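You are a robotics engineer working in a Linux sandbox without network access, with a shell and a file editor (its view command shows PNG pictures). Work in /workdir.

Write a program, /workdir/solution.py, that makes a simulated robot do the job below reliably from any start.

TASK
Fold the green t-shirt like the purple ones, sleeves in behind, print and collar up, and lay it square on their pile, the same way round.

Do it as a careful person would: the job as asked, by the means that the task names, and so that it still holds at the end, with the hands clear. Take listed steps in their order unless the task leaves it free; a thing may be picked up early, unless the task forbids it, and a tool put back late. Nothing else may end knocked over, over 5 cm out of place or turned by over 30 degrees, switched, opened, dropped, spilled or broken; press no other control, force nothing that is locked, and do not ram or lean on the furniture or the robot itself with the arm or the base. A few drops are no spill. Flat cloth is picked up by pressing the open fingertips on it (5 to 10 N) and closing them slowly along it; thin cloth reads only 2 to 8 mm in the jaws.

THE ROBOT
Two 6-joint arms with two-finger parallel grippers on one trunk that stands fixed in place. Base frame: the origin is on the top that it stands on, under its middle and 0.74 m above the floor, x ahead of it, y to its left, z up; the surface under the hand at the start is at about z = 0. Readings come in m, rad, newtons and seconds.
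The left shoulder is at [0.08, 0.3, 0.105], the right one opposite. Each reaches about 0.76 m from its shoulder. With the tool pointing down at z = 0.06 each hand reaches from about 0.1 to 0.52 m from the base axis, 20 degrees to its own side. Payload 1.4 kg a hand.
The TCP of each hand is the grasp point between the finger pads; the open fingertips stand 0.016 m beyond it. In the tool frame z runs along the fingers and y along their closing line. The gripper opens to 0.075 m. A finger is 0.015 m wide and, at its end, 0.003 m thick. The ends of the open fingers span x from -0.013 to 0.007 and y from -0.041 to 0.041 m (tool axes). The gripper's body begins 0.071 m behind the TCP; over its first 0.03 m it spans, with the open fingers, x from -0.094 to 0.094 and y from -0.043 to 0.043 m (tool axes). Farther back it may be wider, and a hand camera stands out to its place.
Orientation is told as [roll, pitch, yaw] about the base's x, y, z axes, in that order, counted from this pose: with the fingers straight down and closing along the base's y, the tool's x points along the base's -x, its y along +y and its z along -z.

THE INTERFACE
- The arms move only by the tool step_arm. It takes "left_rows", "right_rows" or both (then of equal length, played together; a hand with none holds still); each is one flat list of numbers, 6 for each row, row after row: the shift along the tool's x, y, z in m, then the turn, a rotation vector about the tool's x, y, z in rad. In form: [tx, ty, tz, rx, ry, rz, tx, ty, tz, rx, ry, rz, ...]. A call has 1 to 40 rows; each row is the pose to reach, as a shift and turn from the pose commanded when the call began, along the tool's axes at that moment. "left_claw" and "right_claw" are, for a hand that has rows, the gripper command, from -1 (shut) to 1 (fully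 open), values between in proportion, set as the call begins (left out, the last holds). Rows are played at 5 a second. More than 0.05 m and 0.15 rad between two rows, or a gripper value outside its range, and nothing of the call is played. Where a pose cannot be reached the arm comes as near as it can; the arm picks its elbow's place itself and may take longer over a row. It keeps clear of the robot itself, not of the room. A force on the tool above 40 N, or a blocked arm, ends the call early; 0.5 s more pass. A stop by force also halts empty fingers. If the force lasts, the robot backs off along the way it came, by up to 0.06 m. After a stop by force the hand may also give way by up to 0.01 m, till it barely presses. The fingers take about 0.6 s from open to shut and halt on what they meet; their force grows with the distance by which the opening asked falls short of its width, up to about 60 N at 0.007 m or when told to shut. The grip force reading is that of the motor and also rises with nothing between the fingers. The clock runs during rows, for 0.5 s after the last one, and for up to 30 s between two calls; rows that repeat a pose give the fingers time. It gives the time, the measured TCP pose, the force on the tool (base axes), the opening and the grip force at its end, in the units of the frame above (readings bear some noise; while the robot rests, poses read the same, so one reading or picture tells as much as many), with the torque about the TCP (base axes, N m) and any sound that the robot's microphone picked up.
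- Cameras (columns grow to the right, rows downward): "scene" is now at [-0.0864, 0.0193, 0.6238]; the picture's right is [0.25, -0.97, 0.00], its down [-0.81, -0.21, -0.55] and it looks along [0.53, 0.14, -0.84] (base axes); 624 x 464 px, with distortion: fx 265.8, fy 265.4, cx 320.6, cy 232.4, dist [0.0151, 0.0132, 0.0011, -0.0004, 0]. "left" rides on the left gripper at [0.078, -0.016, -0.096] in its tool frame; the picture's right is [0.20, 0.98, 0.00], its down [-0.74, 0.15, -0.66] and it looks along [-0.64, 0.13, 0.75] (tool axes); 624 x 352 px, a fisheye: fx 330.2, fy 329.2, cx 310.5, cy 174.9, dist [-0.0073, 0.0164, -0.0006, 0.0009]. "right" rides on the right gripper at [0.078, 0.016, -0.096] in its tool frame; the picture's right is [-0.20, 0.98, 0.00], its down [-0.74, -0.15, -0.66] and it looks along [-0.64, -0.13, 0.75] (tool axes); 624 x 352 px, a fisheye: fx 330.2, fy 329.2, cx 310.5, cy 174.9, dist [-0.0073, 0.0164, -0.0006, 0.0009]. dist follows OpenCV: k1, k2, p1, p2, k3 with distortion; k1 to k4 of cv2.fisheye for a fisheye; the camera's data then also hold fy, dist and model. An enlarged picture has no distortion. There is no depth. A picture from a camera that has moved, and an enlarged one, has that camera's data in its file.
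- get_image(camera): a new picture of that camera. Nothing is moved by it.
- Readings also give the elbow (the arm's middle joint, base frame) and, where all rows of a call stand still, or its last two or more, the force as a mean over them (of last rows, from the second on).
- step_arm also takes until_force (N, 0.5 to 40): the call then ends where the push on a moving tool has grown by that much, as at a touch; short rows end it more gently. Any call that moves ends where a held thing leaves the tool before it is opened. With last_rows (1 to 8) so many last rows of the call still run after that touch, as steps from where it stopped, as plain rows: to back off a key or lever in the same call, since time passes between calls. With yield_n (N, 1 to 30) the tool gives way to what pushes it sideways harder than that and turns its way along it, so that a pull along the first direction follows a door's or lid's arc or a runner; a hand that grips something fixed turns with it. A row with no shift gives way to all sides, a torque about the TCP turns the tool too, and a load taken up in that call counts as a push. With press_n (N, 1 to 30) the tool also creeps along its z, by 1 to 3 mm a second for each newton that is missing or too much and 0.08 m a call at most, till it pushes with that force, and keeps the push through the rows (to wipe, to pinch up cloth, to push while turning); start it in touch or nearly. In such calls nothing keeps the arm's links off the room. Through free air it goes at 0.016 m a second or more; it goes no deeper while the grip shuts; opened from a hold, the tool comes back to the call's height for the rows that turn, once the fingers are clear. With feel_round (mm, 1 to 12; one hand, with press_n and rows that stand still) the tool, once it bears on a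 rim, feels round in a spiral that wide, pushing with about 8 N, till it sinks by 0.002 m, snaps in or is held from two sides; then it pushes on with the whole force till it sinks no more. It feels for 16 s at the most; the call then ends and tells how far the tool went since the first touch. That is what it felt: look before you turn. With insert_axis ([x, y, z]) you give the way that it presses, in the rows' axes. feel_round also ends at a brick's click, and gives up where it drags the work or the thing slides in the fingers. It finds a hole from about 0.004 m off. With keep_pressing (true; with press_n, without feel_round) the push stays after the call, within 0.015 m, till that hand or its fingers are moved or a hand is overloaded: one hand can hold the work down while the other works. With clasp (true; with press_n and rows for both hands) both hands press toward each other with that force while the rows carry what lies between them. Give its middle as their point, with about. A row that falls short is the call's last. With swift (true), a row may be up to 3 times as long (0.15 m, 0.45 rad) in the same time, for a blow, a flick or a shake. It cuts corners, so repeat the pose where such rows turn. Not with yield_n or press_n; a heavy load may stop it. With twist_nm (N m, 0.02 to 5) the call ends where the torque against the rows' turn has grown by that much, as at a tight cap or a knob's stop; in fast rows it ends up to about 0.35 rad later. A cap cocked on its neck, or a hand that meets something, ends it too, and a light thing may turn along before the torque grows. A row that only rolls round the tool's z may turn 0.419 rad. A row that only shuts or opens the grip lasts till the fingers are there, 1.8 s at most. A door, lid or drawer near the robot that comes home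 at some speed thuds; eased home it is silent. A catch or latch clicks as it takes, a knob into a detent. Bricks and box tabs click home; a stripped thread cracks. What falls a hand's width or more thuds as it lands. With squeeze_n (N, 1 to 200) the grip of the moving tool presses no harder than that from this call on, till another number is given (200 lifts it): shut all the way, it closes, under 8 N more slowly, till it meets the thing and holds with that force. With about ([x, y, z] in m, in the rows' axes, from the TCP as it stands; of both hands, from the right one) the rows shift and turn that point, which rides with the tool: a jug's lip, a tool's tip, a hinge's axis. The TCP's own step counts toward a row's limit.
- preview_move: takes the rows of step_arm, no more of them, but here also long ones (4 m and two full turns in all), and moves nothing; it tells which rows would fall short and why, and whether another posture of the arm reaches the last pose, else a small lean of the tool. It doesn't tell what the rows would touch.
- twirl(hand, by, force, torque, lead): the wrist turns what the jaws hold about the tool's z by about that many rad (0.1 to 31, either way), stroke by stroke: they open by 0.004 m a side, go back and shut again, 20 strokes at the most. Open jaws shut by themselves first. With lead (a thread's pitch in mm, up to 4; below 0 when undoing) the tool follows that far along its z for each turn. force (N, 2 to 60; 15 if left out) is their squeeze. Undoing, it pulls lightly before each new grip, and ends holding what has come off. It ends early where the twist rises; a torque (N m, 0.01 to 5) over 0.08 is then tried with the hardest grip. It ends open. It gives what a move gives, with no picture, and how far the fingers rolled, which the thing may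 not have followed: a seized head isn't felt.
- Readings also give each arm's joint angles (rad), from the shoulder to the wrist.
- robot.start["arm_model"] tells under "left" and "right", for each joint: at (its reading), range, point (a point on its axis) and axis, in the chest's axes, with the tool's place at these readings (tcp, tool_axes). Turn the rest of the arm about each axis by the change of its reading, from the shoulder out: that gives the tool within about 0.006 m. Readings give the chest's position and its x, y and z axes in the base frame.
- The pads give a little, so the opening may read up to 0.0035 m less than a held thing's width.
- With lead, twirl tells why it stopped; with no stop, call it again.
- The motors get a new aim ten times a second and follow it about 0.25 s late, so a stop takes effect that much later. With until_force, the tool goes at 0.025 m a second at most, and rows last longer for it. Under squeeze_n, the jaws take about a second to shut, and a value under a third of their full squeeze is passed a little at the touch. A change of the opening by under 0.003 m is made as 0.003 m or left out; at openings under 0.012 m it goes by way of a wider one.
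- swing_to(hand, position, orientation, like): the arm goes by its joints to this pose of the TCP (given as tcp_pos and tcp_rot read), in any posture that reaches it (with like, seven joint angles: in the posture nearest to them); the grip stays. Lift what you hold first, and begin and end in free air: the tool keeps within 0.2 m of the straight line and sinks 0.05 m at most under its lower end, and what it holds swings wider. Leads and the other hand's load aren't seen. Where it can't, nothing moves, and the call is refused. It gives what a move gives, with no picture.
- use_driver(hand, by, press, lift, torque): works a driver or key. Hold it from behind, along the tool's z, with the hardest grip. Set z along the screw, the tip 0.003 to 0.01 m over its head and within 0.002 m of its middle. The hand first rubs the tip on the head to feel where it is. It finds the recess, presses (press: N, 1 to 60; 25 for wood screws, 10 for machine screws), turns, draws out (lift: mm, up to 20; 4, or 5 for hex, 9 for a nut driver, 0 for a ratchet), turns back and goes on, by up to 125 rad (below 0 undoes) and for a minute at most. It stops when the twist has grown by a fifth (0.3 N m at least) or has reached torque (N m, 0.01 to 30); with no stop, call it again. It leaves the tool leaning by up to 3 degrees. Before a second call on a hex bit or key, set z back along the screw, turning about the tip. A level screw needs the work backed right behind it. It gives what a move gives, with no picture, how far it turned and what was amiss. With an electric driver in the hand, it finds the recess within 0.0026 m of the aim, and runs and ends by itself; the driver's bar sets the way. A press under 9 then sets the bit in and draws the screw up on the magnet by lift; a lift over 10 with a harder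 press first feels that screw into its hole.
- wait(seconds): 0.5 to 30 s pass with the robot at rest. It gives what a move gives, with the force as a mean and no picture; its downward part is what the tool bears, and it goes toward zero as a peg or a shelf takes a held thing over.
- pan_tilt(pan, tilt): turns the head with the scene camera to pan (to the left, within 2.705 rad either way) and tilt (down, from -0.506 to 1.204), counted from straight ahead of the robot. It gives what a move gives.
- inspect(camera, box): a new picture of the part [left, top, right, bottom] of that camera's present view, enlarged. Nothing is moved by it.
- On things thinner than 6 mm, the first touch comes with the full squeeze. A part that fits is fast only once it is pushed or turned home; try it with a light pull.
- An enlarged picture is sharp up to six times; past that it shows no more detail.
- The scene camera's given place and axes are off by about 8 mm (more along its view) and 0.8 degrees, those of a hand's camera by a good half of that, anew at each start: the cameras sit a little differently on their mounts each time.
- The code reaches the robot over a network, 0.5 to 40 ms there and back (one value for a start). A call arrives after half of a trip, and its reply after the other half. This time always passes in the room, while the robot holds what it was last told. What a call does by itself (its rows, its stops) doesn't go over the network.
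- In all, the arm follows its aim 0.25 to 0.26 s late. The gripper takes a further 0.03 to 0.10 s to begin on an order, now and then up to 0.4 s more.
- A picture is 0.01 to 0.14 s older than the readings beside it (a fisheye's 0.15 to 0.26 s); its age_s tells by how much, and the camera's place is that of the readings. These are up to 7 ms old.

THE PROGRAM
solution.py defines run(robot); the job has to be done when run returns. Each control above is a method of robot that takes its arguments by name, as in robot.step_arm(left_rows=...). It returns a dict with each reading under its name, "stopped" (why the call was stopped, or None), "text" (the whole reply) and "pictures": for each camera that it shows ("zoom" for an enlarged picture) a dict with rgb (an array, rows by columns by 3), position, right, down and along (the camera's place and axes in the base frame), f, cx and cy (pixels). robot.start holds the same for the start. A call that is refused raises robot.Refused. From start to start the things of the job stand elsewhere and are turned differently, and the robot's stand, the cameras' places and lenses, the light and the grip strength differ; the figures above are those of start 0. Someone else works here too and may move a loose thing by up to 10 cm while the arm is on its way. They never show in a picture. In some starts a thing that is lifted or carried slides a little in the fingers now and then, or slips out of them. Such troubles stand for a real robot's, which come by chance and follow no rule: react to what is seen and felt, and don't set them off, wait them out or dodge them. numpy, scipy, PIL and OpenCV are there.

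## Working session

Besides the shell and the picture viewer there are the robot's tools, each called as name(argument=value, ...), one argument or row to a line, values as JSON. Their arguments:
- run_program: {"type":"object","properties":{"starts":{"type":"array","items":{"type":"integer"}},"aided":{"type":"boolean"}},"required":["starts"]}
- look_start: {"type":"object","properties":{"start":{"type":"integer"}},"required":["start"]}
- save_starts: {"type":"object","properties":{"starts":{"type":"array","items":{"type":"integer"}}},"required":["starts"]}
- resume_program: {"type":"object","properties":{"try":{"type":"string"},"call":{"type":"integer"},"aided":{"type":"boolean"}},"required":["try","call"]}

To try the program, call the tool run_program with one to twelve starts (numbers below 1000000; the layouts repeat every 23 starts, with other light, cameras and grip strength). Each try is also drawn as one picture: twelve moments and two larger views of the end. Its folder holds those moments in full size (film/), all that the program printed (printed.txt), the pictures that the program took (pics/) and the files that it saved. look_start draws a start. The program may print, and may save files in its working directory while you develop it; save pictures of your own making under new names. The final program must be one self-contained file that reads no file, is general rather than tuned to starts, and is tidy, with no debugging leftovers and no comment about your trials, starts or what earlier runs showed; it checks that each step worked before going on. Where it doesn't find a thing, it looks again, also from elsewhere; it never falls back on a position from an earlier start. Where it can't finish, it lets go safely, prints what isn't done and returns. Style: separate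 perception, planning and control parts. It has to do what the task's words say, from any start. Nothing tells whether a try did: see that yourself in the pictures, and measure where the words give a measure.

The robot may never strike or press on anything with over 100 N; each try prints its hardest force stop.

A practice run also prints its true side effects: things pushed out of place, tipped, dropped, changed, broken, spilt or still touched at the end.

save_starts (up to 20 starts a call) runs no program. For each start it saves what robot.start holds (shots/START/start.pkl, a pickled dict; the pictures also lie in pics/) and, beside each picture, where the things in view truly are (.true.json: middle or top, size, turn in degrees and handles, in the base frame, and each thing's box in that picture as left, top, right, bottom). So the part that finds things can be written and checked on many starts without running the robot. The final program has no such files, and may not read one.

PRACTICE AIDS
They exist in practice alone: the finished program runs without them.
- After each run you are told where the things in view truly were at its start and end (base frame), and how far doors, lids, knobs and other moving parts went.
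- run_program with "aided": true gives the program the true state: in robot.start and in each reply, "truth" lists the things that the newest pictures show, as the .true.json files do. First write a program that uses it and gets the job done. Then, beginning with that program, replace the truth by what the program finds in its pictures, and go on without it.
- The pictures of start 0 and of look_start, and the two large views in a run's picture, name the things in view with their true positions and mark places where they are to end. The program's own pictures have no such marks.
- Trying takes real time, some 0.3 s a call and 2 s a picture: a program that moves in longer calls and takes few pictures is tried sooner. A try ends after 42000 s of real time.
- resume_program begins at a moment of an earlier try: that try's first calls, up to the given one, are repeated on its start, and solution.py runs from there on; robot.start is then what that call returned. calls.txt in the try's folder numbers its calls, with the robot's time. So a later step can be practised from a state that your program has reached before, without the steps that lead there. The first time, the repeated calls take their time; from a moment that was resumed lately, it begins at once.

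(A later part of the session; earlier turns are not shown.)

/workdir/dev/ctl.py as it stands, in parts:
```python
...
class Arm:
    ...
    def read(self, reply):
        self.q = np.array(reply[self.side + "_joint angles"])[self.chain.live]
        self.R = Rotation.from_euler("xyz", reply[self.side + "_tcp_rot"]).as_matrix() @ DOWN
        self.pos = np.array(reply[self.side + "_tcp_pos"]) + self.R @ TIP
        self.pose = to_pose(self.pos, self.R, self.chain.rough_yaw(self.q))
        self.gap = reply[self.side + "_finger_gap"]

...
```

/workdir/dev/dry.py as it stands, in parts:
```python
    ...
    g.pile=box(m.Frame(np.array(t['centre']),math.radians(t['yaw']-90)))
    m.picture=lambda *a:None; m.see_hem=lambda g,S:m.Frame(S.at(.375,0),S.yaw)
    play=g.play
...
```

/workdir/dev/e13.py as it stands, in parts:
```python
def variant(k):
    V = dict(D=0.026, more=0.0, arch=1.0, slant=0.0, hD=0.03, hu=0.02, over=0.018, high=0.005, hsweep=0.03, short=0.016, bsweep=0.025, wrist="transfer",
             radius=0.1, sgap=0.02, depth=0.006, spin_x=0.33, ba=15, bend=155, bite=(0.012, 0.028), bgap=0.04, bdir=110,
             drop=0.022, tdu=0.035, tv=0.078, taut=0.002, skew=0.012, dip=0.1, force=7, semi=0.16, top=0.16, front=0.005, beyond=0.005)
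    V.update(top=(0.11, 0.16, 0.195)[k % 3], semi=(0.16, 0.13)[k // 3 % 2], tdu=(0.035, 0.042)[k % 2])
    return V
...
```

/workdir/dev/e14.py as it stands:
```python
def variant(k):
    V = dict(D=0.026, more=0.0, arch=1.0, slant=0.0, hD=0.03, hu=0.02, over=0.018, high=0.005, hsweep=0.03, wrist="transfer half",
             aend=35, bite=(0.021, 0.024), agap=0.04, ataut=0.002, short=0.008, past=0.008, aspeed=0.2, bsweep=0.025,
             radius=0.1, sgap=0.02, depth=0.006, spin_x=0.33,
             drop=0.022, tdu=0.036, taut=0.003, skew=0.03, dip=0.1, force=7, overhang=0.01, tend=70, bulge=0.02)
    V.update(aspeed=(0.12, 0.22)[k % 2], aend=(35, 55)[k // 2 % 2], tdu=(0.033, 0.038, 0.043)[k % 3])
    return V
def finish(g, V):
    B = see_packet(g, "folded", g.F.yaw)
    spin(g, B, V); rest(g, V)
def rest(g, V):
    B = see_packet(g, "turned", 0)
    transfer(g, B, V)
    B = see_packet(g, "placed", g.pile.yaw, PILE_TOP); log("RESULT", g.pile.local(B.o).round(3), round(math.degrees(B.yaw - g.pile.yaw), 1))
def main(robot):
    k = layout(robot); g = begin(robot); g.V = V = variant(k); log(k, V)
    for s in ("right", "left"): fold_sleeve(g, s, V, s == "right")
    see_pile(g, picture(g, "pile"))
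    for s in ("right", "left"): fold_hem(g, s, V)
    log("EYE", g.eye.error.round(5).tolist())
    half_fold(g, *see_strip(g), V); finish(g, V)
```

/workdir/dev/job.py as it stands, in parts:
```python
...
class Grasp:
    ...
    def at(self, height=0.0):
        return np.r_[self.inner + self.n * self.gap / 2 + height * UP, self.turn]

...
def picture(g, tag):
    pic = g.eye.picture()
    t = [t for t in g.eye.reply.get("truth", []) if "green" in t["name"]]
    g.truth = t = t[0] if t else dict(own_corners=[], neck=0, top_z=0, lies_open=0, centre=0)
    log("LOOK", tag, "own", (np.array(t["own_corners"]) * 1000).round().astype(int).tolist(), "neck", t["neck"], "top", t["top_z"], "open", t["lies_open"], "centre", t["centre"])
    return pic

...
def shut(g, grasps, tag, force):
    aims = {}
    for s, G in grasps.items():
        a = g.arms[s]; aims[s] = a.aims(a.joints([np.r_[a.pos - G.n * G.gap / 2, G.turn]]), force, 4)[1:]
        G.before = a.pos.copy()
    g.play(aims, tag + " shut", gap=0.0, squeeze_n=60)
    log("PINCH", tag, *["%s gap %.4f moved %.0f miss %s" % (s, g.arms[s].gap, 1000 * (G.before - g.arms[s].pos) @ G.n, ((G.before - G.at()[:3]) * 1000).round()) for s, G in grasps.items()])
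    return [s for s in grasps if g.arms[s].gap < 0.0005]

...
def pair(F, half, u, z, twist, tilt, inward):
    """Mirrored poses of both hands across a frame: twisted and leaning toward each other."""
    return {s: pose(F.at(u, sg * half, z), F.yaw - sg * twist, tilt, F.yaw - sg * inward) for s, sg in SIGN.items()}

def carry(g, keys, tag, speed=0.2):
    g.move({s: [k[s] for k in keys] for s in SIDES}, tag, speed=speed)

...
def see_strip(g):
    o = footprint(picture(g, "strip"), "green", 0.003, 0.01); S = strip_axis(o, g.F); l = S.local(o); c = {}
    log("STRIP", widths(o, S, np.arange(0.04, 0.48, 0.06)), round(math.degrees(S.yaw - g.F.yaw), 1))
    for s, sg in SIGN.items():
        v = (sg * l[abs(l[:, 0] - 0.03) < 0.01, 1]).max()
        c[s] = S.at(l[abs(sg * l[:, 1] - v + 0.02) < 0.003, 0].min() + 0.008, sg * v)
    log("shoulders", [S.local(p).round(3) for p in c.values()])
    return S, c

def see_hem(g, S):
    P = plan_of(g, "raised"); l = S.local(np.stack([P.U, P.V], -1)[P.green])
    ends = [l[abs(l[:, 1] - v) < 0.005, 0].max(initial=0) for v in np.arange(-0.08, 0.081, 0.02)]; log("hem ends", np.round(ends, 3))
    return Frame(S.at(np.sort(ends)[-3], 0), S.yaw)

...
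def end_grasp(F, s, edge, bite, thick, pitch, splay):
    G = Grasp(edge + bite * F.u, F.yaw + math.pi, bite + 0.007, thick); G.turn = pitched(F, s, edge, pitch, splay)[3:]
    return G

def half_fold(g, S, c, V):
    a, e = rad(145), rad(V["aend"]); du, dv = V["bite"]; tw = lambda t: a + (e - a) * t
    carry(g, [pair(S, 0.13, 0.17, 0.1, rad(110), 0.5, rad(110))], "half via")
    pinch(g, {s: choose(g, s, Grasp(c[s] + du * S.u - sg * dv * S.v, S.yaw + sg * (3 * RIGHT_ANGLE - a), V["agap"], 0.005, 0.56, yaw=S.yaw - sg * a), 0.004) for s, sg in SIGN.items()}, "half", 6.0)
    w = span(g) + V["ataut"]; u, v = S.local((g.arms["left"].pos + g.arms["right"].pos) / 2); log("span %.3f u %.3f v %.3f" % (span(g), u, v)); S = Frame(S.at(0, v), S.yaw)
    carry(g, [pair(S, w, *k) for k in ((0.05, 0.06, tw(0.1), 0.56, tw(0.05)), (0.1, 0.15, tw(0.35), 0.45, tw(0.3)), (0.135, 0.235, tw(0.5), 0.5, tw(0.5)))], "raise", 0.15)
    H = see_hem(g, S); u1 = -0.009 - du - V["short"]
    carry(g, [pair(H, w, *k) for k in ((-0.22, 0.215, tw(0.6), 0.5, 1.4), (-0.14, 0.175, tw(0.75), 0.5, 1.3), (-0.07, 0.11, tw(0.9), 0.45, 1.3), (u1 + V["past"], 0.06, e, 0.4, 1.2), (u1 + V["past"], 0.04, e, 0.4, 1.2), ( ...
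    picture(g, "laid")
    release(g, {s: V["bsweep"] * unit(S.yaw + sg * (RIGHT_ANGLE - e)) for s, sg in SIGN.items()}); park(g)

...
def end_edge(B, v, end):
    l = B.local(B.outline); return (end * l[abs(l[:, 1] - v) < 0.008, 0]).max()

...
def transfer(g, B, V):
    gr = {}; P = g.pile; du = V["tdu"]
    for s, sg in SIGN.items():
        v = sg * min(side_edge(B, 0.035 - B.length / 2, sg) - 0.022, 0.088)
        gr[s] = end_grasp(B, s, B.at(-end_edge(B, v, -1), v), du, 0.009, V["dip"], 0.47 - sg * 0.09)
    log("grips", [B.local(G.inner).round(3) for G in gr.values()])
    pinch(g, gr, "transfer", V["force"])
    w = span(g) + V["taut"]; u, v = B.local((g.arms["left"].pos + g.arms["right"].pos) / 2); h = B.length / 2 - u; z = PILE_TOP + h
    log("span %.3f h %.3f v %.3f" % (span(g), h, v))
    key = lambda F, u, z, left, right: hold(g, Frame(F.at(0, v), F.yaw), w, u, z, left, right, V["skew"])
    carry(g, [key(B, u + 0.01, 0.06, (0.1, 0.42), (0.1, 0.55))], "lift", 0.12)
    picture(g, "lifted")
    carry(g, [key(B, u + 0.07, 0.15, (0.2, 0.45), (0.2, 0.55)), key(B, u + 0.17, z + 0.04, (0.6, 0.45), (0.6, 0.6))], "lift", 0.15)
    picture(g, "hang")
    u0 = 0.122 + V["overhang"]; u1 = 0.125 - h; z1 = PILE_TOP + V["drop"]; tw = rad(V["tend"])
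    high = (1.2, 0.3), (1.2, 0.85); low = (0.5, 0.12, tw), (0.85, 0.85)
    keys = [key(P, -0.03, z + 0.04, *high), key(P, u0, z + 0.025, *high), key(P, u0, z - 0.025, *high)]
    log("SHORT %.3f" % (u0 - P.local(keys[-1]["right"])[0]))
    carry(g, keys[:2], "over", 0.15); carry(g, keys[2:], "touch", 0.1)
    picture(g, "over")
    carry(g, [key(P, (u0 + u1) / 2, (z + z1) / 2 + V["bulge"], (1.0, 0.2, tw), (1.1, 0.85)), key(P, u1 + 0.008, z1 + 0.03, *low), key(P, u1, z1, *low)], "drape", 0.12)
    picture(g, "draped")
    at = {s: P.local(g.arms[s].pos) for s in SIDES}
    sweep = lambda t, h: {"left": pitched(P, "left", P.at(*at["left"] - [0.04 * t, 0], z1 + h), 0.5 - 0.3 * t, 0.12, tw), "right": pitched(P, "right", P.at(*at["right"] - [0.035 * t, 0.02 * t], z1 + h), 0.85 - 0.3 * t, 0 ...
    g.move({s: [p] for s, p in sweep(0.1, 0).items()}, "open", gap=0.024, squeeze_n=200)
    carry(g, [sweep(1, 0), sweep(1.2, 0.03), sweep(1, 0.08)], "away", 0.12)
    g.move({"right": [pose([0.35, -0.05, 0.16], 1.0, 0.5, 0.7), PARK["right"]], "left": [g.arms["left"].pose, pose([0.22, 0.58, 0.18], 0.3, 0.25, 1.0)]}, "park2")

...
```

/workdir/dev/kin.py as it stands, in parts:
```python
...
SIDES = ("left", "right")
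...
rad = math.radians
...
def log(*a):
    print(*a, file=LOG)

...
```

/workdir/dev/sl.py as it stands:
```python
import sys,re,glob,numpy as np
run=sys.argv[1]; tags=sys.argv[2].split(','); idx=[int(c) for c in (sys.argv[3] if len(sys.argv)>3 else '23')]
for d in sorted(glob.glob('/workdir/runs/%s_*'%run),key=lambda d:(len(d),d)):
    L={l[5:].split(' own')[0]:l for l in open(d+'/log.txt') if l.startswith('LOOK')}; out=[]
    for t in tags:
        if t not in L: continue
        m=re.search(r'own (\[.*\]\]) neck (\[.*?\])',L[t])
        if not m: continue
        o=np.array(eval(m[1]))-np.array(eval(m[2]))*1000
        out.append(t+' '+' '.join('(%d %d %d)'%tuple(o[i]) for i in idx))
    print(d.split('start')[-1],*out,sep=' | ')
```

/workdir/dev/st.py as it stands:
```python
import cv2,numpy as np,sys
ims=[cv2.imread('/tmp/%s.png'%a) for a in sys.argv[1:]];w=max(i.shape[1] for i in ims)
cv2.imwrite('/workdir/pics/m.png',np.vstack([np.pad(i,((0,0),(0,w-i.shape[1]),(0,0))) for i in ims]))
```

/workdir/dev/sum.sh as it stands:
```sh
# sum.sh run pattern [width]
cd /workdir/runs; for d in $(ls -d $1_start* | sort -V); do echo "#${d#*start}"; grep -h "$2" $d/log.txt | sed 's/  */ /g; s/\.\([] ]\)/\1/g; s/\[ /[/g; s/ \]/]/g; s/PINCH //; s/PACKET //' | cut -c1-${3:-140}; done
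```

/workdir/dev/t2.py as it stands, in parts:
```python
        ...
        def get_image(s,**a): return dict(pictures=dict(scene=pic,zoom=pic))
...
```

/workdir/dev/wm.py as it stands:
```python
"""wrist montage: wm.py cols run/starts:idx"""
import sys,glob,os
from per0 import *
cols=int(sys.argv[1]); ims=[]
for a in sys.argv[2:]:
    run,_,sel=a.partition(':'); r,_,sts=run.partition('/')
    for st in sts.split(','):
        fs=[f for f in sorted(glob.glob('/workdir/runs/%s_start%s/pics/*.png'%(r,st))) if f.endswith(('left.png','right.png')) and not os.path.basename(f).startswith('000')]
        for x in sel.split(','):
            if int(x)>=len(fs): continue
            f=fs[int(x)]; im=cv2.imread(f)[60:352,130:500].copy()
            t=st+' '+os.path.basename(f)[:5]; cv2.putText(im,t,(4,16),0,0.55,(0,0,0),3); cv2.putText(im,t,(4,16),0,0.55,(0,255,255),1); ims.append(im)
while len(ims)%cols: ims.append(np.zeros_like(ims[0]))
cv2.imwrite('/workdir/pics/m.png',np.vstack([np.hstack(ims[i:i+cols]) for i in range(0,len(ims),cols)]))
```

View /workdir/pics/m.png

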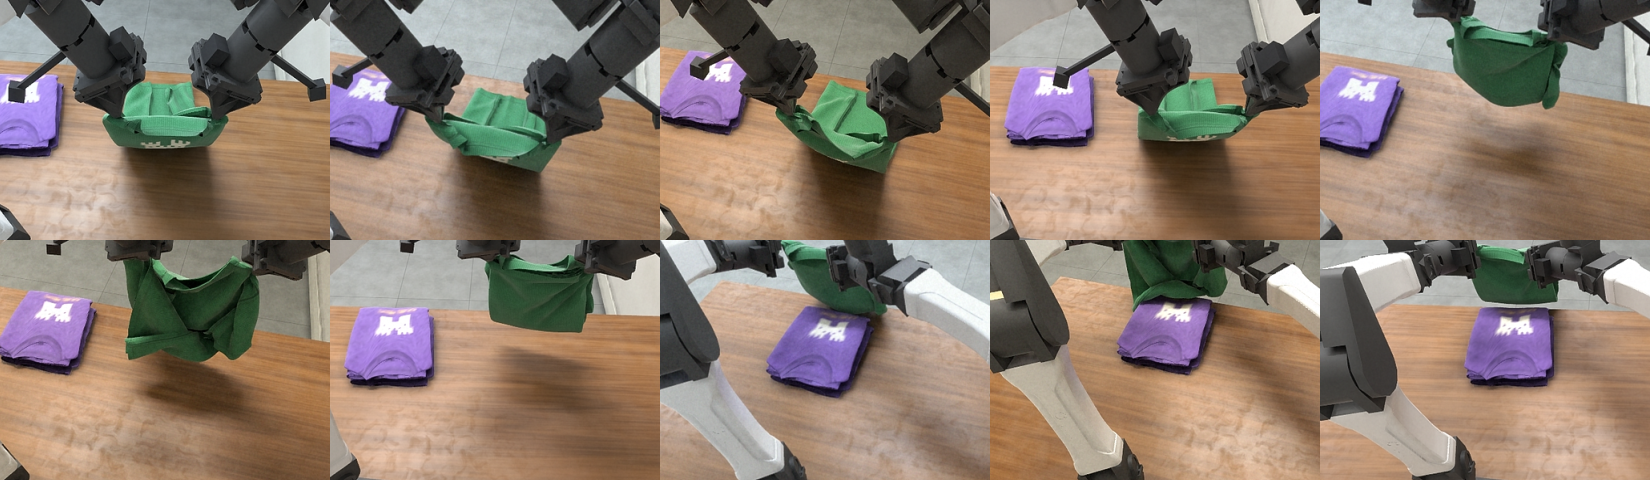

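```bash
cd /workdir/dev && cp job.py old/job_020.py && python3 - <<'E'
s=open('job.py').read()
a=s.index('    carry(g, [pair(S, w, *k) for k in ((0.05, 0.06'); b=s.index('    picture(g, "laid")')
s=s[:a]+'''    z = V["az"]
    carry(g, [pair(S, w, *k) for k in ((0.04, 0.035, rad(135), 0.56, rad(140)), (0.075, min(z, 0.07), rad(100), 0.52, rad(125)), (0.13, z, rad(65), 0.45, rad(115)), (0.25, z, e, 0.45, rad(95)))], "raise", 0.12)
    H = see_hem(g, S); u1 = -u - V["short"]
    carry(g, [pair(H, w, *k) for k in ((-0.13, z, e, 0.45, 1.2), (u1 - 0.02, min(z, 0.07), e, 0.5, 0.9), (u1 + V["past"], 0.045, e, 0.5, 0.8), (u1, 0.024, e, 0.5, 0.8))], "lay", V["aspeed"])
'''+s[b:]
s=s.replace('''        gr[s] = end_grasp(B, s, B.at(-end_edge(B, v, -1), v), du, 0.009, V["dip"], 0.47 - sg * 0.09)''','''        near, far = end_edge(B, v, -1), end_edge(B, v * 0.8, 1); log("length", s, round(near + far, 3))
        gr[s] = end_grasp(B, s, B.at(-near, v), du + np.clip(2 * (near + far - 0.24), 0.005, 0.025), 0.009, V["dip"], 0.47 - sg * 0.09)''')
s=s.replace('a.pos - G.n * G.gap / 2, G.turn','a.pos - G.n * (G.gap / 2 + g.V["lead"] * (tag in "half transfer")), G.turn')
s=s.replace('''    picture(g, "lifted")
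''','''    picture(g, "lifted")
    for s in SIDES: g.robot.get_image(camera=s)
''')
open('job.py','w').write(s)
s=open('e14.py').read()
s=s.replace("bite=(0.021, 0.024), agap=0.04,","bite=(0.025, 0.028), agap=0.046, lead=0.006,").replace("short=0.008","short=0.01")
a=s.index("    V.update("); b=s.index("    return V")
s=s[:a]+"    V.update(az=(0.05, 0.08, 0.115)[k % 3], aspeed=0.15, tdu=(0.033, 0.04)[k % 2], overhang=0.0)\n"+s[b:]
open('e14.py','w').write(s)
E
sed -i 's/S.at(.375,0)/S.at(.484,0)/' dry.py; cat kin.py ctl.py per.py job.py e14.py > ../solution.py; python3 dry.py 0 1 4 11 18 | sed "s/\. / /g; s/ \['l.*//" | cut -c1-330
```

```text
0 81 {'transfer shut': [136, 43, 20, 110]}
1 81 {'half shut': [97, 62, 17, 76], 'transfer shut': [135, 48, 20, 109]}
4 81 {'half shut': [98, 38, 16, 84], 'transfer shut': [136, 43, 21, 110], 'drape': [24, 0, 26, 76], 'open': [19, 0, 43, 88], 'away': [16, 2, 45, 95]}
11 80 {' open': [136, 284, 19, 108], 'transfer push': [86, 21, 29, 69], 'transfer shut': [134, 42, 21, 108]}
18 82 {'half down': [119, 21, 29, 80], 'half push': [121, 19, 27, 81], 'transfer shut': [137, 43, 20, 110], 'drape': [37, 20, 24, 80], 'open': [40, 19, 37, 84], 'away': [36, 18, 45, 94]}
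```

run_program(
  starts=[0,1,2,3,5,6,13,11,16],
  aided=true,
)

```text
start 0: the program ran to its end; ended at 166 s after 125 calls; force stops 0; side effects: none; picture: runs/021_start0/film.png
truly, at the start (base frame, m): green t-shirt middle [0.311, 0.027, 0.002], its own corners (two of the hem, then the upper outer ends) [[0.586, 0.185, 0.002], [0.554, -0.178, 0.003], [0.16, -0.235, 0.003], [0.209, 0.311, 0.003]], the middle of its top edge [0.088, 0.047, 0.002], 100% lying open; folded purple t-shirt middle [0.46, 0.408, 0.031], turned 89.0 degrees; folded purple t-shirt middle [0.454, 0.401, 0.01], turned 87.0 degrees
truly, at the end (base frame, m): green t-shirt middle [0.451, 0.325, 0.039], its own corners (two of the hem, then the upper outer ends) [[0.352, 0.356, 0.048], [0.35, 0.461, 0.057], [0.419, 0.238, 0.014], [0.44, 0.291, 0.041]], the middle of its top edge [0.475, 0.217, 0.003], 33% lying open; folded purple t-shirt middle [0.46, 0.408, 0.031], turned 89.0 degrees; folded purple t-shirt middle [0.454, 0.402, 0.01], turned 86.0 degrees

start 1: the program ran to its end; ended at 172 s after 204 calls; force stops 0; side effects: none; picture: runs/021_start1/film.png
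truly, at the start (base frame, m): green t-shirt middle [0.33, 0.027, 0.002], its own corners (two of the hem, then the upper outer ends) [[0.588, 0.212, 0.002], [0.591, -0.153, 0.003], [0.205, -0.248, 0.003], [0.201, 0.301, 0.003]], the middle of its top edge [0.106, 0.025, 0.002], 100% lying open; folded purple t-shirt middle [0.408, 0.405, 0.031], turned 99.0 degrees; folded purple t-shirt middle [0.403, 0.398, 0.01], turned 96.0 degrees
truly, at the end (base frame, m): green t-shirt middle [0.434, 0.416, 0.054], its own corners (two of the hem, then the upper outer ends) [[0.313, 0.353, 0.048], [0.32, 0.455, 0.06], [0.454, 0.409, 0.063], [0.466, 0.417, 0.046]], the middle of its top edge [0.319, 0.394, 0.058], 28% lying open; folded purple t-shirt middle [0.406, 0.403, 0.031], turned 98.0 degrees; folded purple t-shirt middle [0.401, 0.397, 0.01], turned 96.0 degrees

start 2: the program ran to its end; ended at 168 s after 135 calls; force stops 0; side effects: night tee is still touched; picture: runs/021_start2/film.png
truly, at the start (base frame, m): green t-shirt middle [0.317, -0.022, 0.002], its own corners (two of the hem, then the upper outer ends) [[0.589, 0.14, 0.002], [0.562, -0.223, 0.003], [0.169, -0.286, 0.003], [0.211, 0.261, 0.003]], the middle of its top edge [0.093, -0.005, 0.002], 100% lying open; folded purple t-shirt middle [0.393, 0.363, 0.031], turned 89.0 degrees; folded purple t-shirt middle [0.387, 0.357, 0.01], turned 86.0 degrees
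truly, at the end (base frame, m): green t-shirt middle [0.328, 0.007, 0.011], its own corners (two of the hem, then the upper outer ends) [[0.213, 0.001, 0.011], [0.219, 0.057, 0.012], [0.317, -0.018, 0.005], [0.374, -0.027, 0.02]], the middle of its top edge [0.24, 0.005, 0.013], 28% lying open; folded purple t-shirt middle [0.387, 0.357, 0.01], turned 86.0 degrees; folded purple t-shirt middle [0.393, 0.363, 0.031], turned 89.0 degrees
ERR Blocked('empty transfer')

start 3: the program ran to its end; ended at 174 s after 163 calls; force stops 0; side effects: none; picture: runs/021_start3/film.png
truly, at the start (base frame, m): green t-shirt middle [0.299, 0.016, 0.002], its own corners (two of the hem, then the upper outer ends) [[0.581, 0.161, 0.002], [0.531, -0.2, 0.003], [0.136, -0.238, 0.003], [0.211, 0.306, 0.003]], the middle of its top edge [0.077, 0.047, 0.002], 100% lying open; folded purple t-shirt middle [0.432, 0.361, 0.031], turned 83.0 degrees; folded purple t-shirt middle [0.425, 0.356, 0.01], turned 80.0 degrees
truly, at the end (base frame, m): green t-shirt middle [0.443, 0.275, 0.04], its own corners (two of the hem, then the upper outer ends) [[0.328, 0.334, 0.058], [0.338, 0.416, 0.052], [0.435, 0.2, 0.033], [0.453, 0.247, 0.04]], the middle of its top edge [0.439, 0.16, 0.001], 32% lying open; folded purple t-shirt middle [0.432, 0.361, 0.031], turned 83.0 degrees; folded purple t-shirt middle [0.425, 0.356, 0.01], turned 80.0 degrees

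start 5: the program ran to its end; ended at 96 s after 104 calls; force stops 0; side effects: night tee is still touched; picture: runs/021_start5/film.png
truly, at the start (base frame, m): green t-shirt middle [0.325, 0.017, 0.002], its own corners (two of the hem, then the upper outer ends) [[0.585, 0.199, 0.002], [0.584, -0.166, 0.003], [0.197, -0.257, 0.003], [0.198, 0.292, 0.003]], the middle of its top edge [0.101, 0.018, 0.002], 100% lying open; folded purple t-shirt middle [0.461, 0.394, 0.031], turned 88.0 degrees; folded purple t-shirt middle [0.455, 0.388, 0.01], turned 86.0 degrees
truly, at the end (base frame, m): green t-shirt middle [0.332, 0.006, 0.007], its own corners (two of the hem, then the upper outer ends) [[0.578, 0.012, 0.015], [0.558, -0.05, 0.019], [0.225, 0.063, 0.012], [0.212, -0.026, 0.023]], the middle of its top edge [0.111, 0.025, 0.002], 53% lying open; folded purple t-shirt middle [0.455, 0.388, 0.01], turned 86.0 degrees; folded purple t-shirt middle [0.461, 0.394, 0.031], turned 88.0 degrees
ERR Blocked('empty half')

start 6: the program ran to its end; ended at 148 s after 115 calls; force stops 0; side effects: none; picture: runs/021_start6/film.png
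truly, at the start (base frame, m): green t-shirt middle [0.306, 0.006, 0.002], its own corners (two of the hem, then the upper outer ends) [[0.588, 0.153, 0.002], [0.539, -0.209, 0.003], [0.143, -0.249, 0.003], [0.216, 0.296, 0.003]], the middle of its top edge [0.084, 0.036, 0.002], 100% lying open; folded purple t-shirt middle [0.489, 0.35, 0.031], turned 86.0 degrees; folded purple t-shirt middle [0.483, 0.344, 0.01], turned 84.0 degrees
truly, at the end (base frame, m): green t-shirt middle [0.496, 0.283, 0.042], its own corners (two of the hem, then the upper outer ends) [[0.393, 0.328, 0.055], [0.366, 0.467, 0.05], [0.466, 0.231, 0.016], [0.526, 0.231, 0.04]], the middle of its top edge [0.512, 0.149, 0.009], 36% lying open; folded purple t-shirt middle [0.489, 0.351, 0.031], turned 86.0 degrees; folded purple t-shirt middle [0.483, 0.344, 0.01], turned 84.0 degrees

start 13: the program ran to its end; ended at 158 s after 253 calls; force stops 0; side effects: none; picture: runs/021_start13/film.png
truly, at the start (base frame, m): green t-shirt middle [0.308, 0.03, 0.002], its own corners (two of the hem, then the upper outer ends) [[0.578, 0.198, 0.002], [0.557, -0.167, 0.003], [0.166, -0.237, 0.003], [0.197, 0.311, 0.003]], the middle of its top edge [0.084, 0.043, 0.002], 100% lying open; folded purple t-shirt middle [0.431, 0.39, 0.031], turned 88.0 degrees; folded purple t-shirt middle [0.425, 0.384, 0.01], turned 86.0 degrees
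truly, at the end (base frame, m): green t-shirt middle [0.462, 0.391, 0.053], its own corners (two of the hem, then the upper outer ends) [[0.347, 0.345, 0.053], [0.337, 0.498, 0.057], [0.464, 0.393, 0.047], [0.498, 0.366, 0.047]], the middle of its top edge [0.347, 0.387, 0.056], 30% lying open; folded purple t-shirt middle [0.43, 0.39, 0.031], turned 88.0 degrees; folded purple t-shirt middle [0.425, 0.384, 0.01], turned 86.0 degrees

start 11: the program ran to its end; ended at 168 s after 124 calls; force stops 0; side effects: none; picture: runs/021_start11/film.png
truly, at the start (base frame, m): green t-shirt middle [0.325, -0.034, 0.002], its own corners (two of the hem, then the upper outer ends) [[0.572, 0.165, 0.002], [0.597, -0.199, 0.003], [0.217, -0.317, 0.003], [0.18, 0.231, 0.003]], the middle of its top edge [0.102, -0.05, 0.002], 100% lying open; folded purple t-shirt middle [0.433, 0.299, 0.031], turned 100.0 degrees; folded purple t-shirt middle [0.428, 0.291, 0.01], turned 97.0 degrees
truly, at the end (base frame, m): green t-shirt middle [0.461, 0.302, 0.055], its own corners (two of the hem, then the upper outer ends) [[0.357, 0.223, 0.055], [0.341, 0.324, 0.053], [0.457, 0.265, 0.065], [0.512, 0.284, 0.047]], the middle of its top edge [0.343, 0.289, 0.048], 27% lying open; folded purple t-shirt middle [0.432, 0.298, 0.031], turned 100.0 degrees; folded purple t-shirt middle [0.428, 0.291, 0.01], turned 97.0 degrees

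start 16: the program ran to its end; ended at 175 s after 138 calls; force stops 0; side effects: none; picture: runs/021_start16/film.png
truly, at the start (base frame, m): green t-shirt middle [0.317, 0.002, 0.002], its own corners (two of the hem, then the upper outer ends) [[0.586, 0.171, 0.002], [0.567, -0.193, 0.003], [0.176, -0.265, 0.003], [0.205, 0.283, 0.003]], the middle of its top edge [0.094, 0.014, 0.002], 100% lying open; folded purple t-shirt middle [0.467, 0.372, 0.031], turned 82.0 degrees; folded purple t-shirt middle [0.46, 0.367, 0.01], turned 80.0 degrees
truly, at the end (base frame, m): green t-shirt middle [0.482, 0.338, 0.062], its own corners (two of the hem, then the upper outer ends) [[0.382, 0.356, 0.059], [0.383, 0.437, 0.056], [0.47, 0.262, 0.044], [0.468, 0.323, 0.072]], the middle of its top edge [0.546, 0.326, 0.045], 24% lying open; folded purple t-shirt middle [0.466, 0.372, 0.031], turned 82.0 degrees; folded purple t-shirt middle [0.46, 0.366, 0.01], turned 79.0 degrees
```

```bash
cd /workdir/dev && bash sum.sh 021 "PINCH tr\|^length\|^span.* u " 100 | tr '\n' ' ' | sed 's/#/\n#/g; s/length //g; s/transfer //; s/gap //g'; echo; python3 sl.py 021 laid,folded,turned 01; python3 tv.py 8 0.012 0.3,0.64,-0.18,0.18 0.58 021/0,3,6,1,13,16,2,11:folded && cp ../pics/m.png /tmp/a.png && python3 tv.py 8 0.012 0.17,0.49,-0.15,0.15 0.696 021/0,3,6,1,13,16,2,11:turned && cp ../pics/m.png /tmp/b.png && python3 tv.py 5 0.05 0.25,0.65,0.14,0.56 0.76 021/1,13,11:placed && cp ../pics/m.png /tmp/c.png && python3 st.py a b c
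```

```text
#0 span 0.079 u 0.024 v -0.001 left 0.241 right 0.241 left 0.0027 moved 14 miss [-5 2 6] right 0.0031 moved 17 miss [-2 -3 8] 
#1 span 0.074 u 0.021 v -0.001 left 0.236 right 0.243 transfer left 0.0033 moved 27 miss [-2 3 5] right 0.0048 moved 28 miss [-4 -3 12] 
#2 span 0.075 u 0.027 v 0.001 left 0.236 right 0.237 transfer left 0.0038 moved 11 miss [-5 5 4] right 0.0000 moved 15 miss [-1 -8 10] 
#3 span 0.085 u 0.031 v -0.001 left 0.24 right 0.237 transfer left 0.0018 moved -12 miss [-4 6 6] right 0.0040 moved 31 miss [-5 -8 10] 
#5 
#6 span 0.078 u 0.028 v 0.002 left 0.243 right 0.236 transfer left 0.0032 moved 16 miss [-2 6 3] right 0.0020 moved 8 miss [-7 -6 12] 
#11 span 0.073 u 0.027 v -0.003 left 0.237 right 0.232 transfer left 0.0042 moved 24 miss [-4 4 6] right 0.0059 moved 32 miss [-1 -2 5] 
#13 span 0.087 u 0.031 v 0.000 left 0.235 right 0.236 transfer left 0.0043 moved 29 miss [-1 3 7] right 0.0043 moved 28 miss [-5 -6 13] 
#16 span 0.061 u 0.028 v 0.003 left 0.237 right 0.237 transfer left 0.0040 moved 18 miss [-2 7 2] right 0.0016 moved 17 miss [-4 -4 7] 
0 | laid (46 48 8) (45 -51 11) | folded (43 46 7) (43 -53 10) | turned (-42 -36 3) (-29 55 1)
1 | laid (19 33 4) (3 -64 0) | folded (15 29 7) (-1 -66 6) | turned (-15 -25 2) (15 68 4)
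2 | laid (26 18 1) (25 -50 -5) | folded (24 15 1) (23 -51 -5) | turned (-27 -7 -1) (-24 49 -4)
3 | laid (50 38 6) (28 -46 -4) | folded (48 36 11) (28 -46 2) | turned (-43 -28 8) (-26 39 1)
5
6 | laid (45 14 9) (43 -103 6) | folded (44 16 11) (43 -101 7) | turned (-42 -20 11) (-57 95 8)
11 | laid (1 65 5) (9 -30 12) | folded (0 65 6) (9 -26 12) | turned (-4 -63 6) (-5 23 9)
13 | laid (2 40 3) (6 -107 6) | folded (1 40 3) (6 -107 6) | turned (-2 -35 3) (-7 104 6)
16 | laid (35 35 1) (30 -51 10) | folded (26 37 4) (22 -46 5) | turned (-21 -35 3) (-29 42 3)
```

View /workdir/pics/m.png

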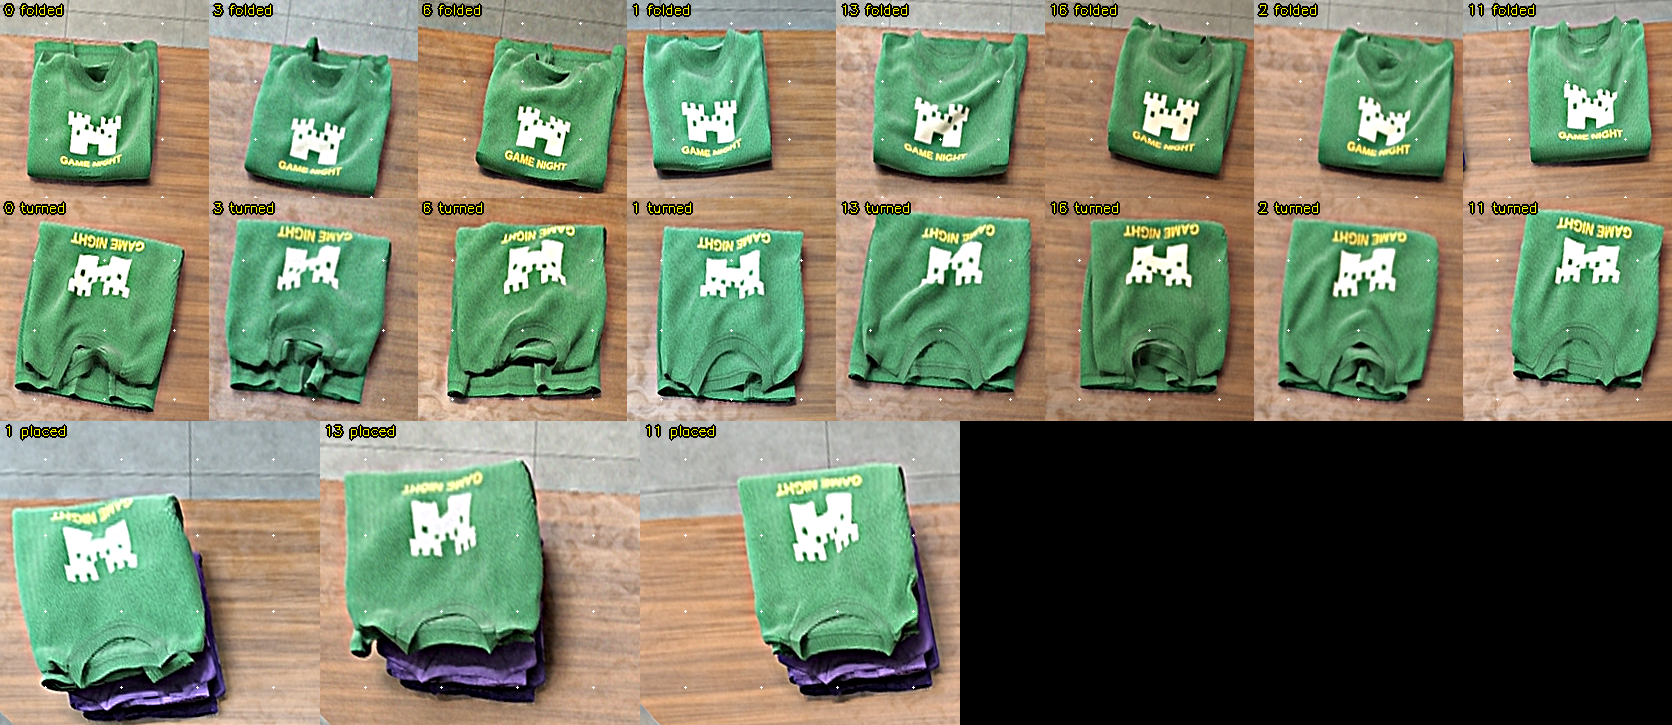

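```bash
cd /workdir/dev && python3 wm.py 4 021/11,16,1:-4,-3,-2,-1 && cp ../pics/m.png /tmp/a.png; python3 wm.py 4 021/5:-2,-1 021/16:-6,-5 && cp ../pics/m.png /tmp/b.png; python3 st.py a b; bash sum.sh 021 "PINCH ha\|^shoulders" 110 | tr '\n' ' ' | sed 's/#/\n#/g; s/array//g; s/shoulders //; s/gap //g'
```

```text
#0 [([0.009, 0.104]), ([0.006, -0.104])] half left 0.0027 moved 19 miss [-6 1 7] right 0.0027 moved 16 miss [-2 1 7] 
#1 shoulders [([0.004, 0.097]), ([0.005, -0.097])] half left 0.0027 moved 18 miss [-4 1 5] right 0.0030 moved 16 miss [-3 -0 12] 
#2 shoulders [([0.005, 0.104]), ([0.008, -0.103])] half left 0.0032 moved 25 miss [-4 2 7] right 0.0023 moved 18 miss [-2 4 10] 
#3 shoulders [([0.008, 0.107]), ([0.01 , -0.106])] half left 0.0029 moved 21 miss [-3 4 8] right 0.0032 moved 18 miss [2 -3 9] 
#5 shoulders [([0.003, 0.098]), ([0.005, -0.097])] half left 0.0031 moved 14 miss [-1 4 5] right 0.0000 moved 16 miss [-7 -3 15] 
#6 shoulders [([0.004, 0.106]), ([0.01 , -0.103])] half left 0.0032 moved 25 miss [-4 5 8] right 0.0031 moved 20 miss [-1 1 14] 
#11 shoulders [([0.004, 0.099]), ([0.004, -0.098])] half left 0.0027 moved 19 miss [-0 -3 9] right 0.0032 moved 23 miss [-1 -5 7] 
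#13 shoulders [([0.008, 0.111]), ([0.012, -0.11])] half left 0.0029 moved 19 miss [-2 2 9] right 0.0032 moved 22 miss [-3 -3 13] 
#16 shoulders [([0.002, 0.095]), ([0.003, -0.093])] half left 0.0032 moved 28 miss [-3 2 6] right 0.0032 moved 24 miss [2 6 9] 
```

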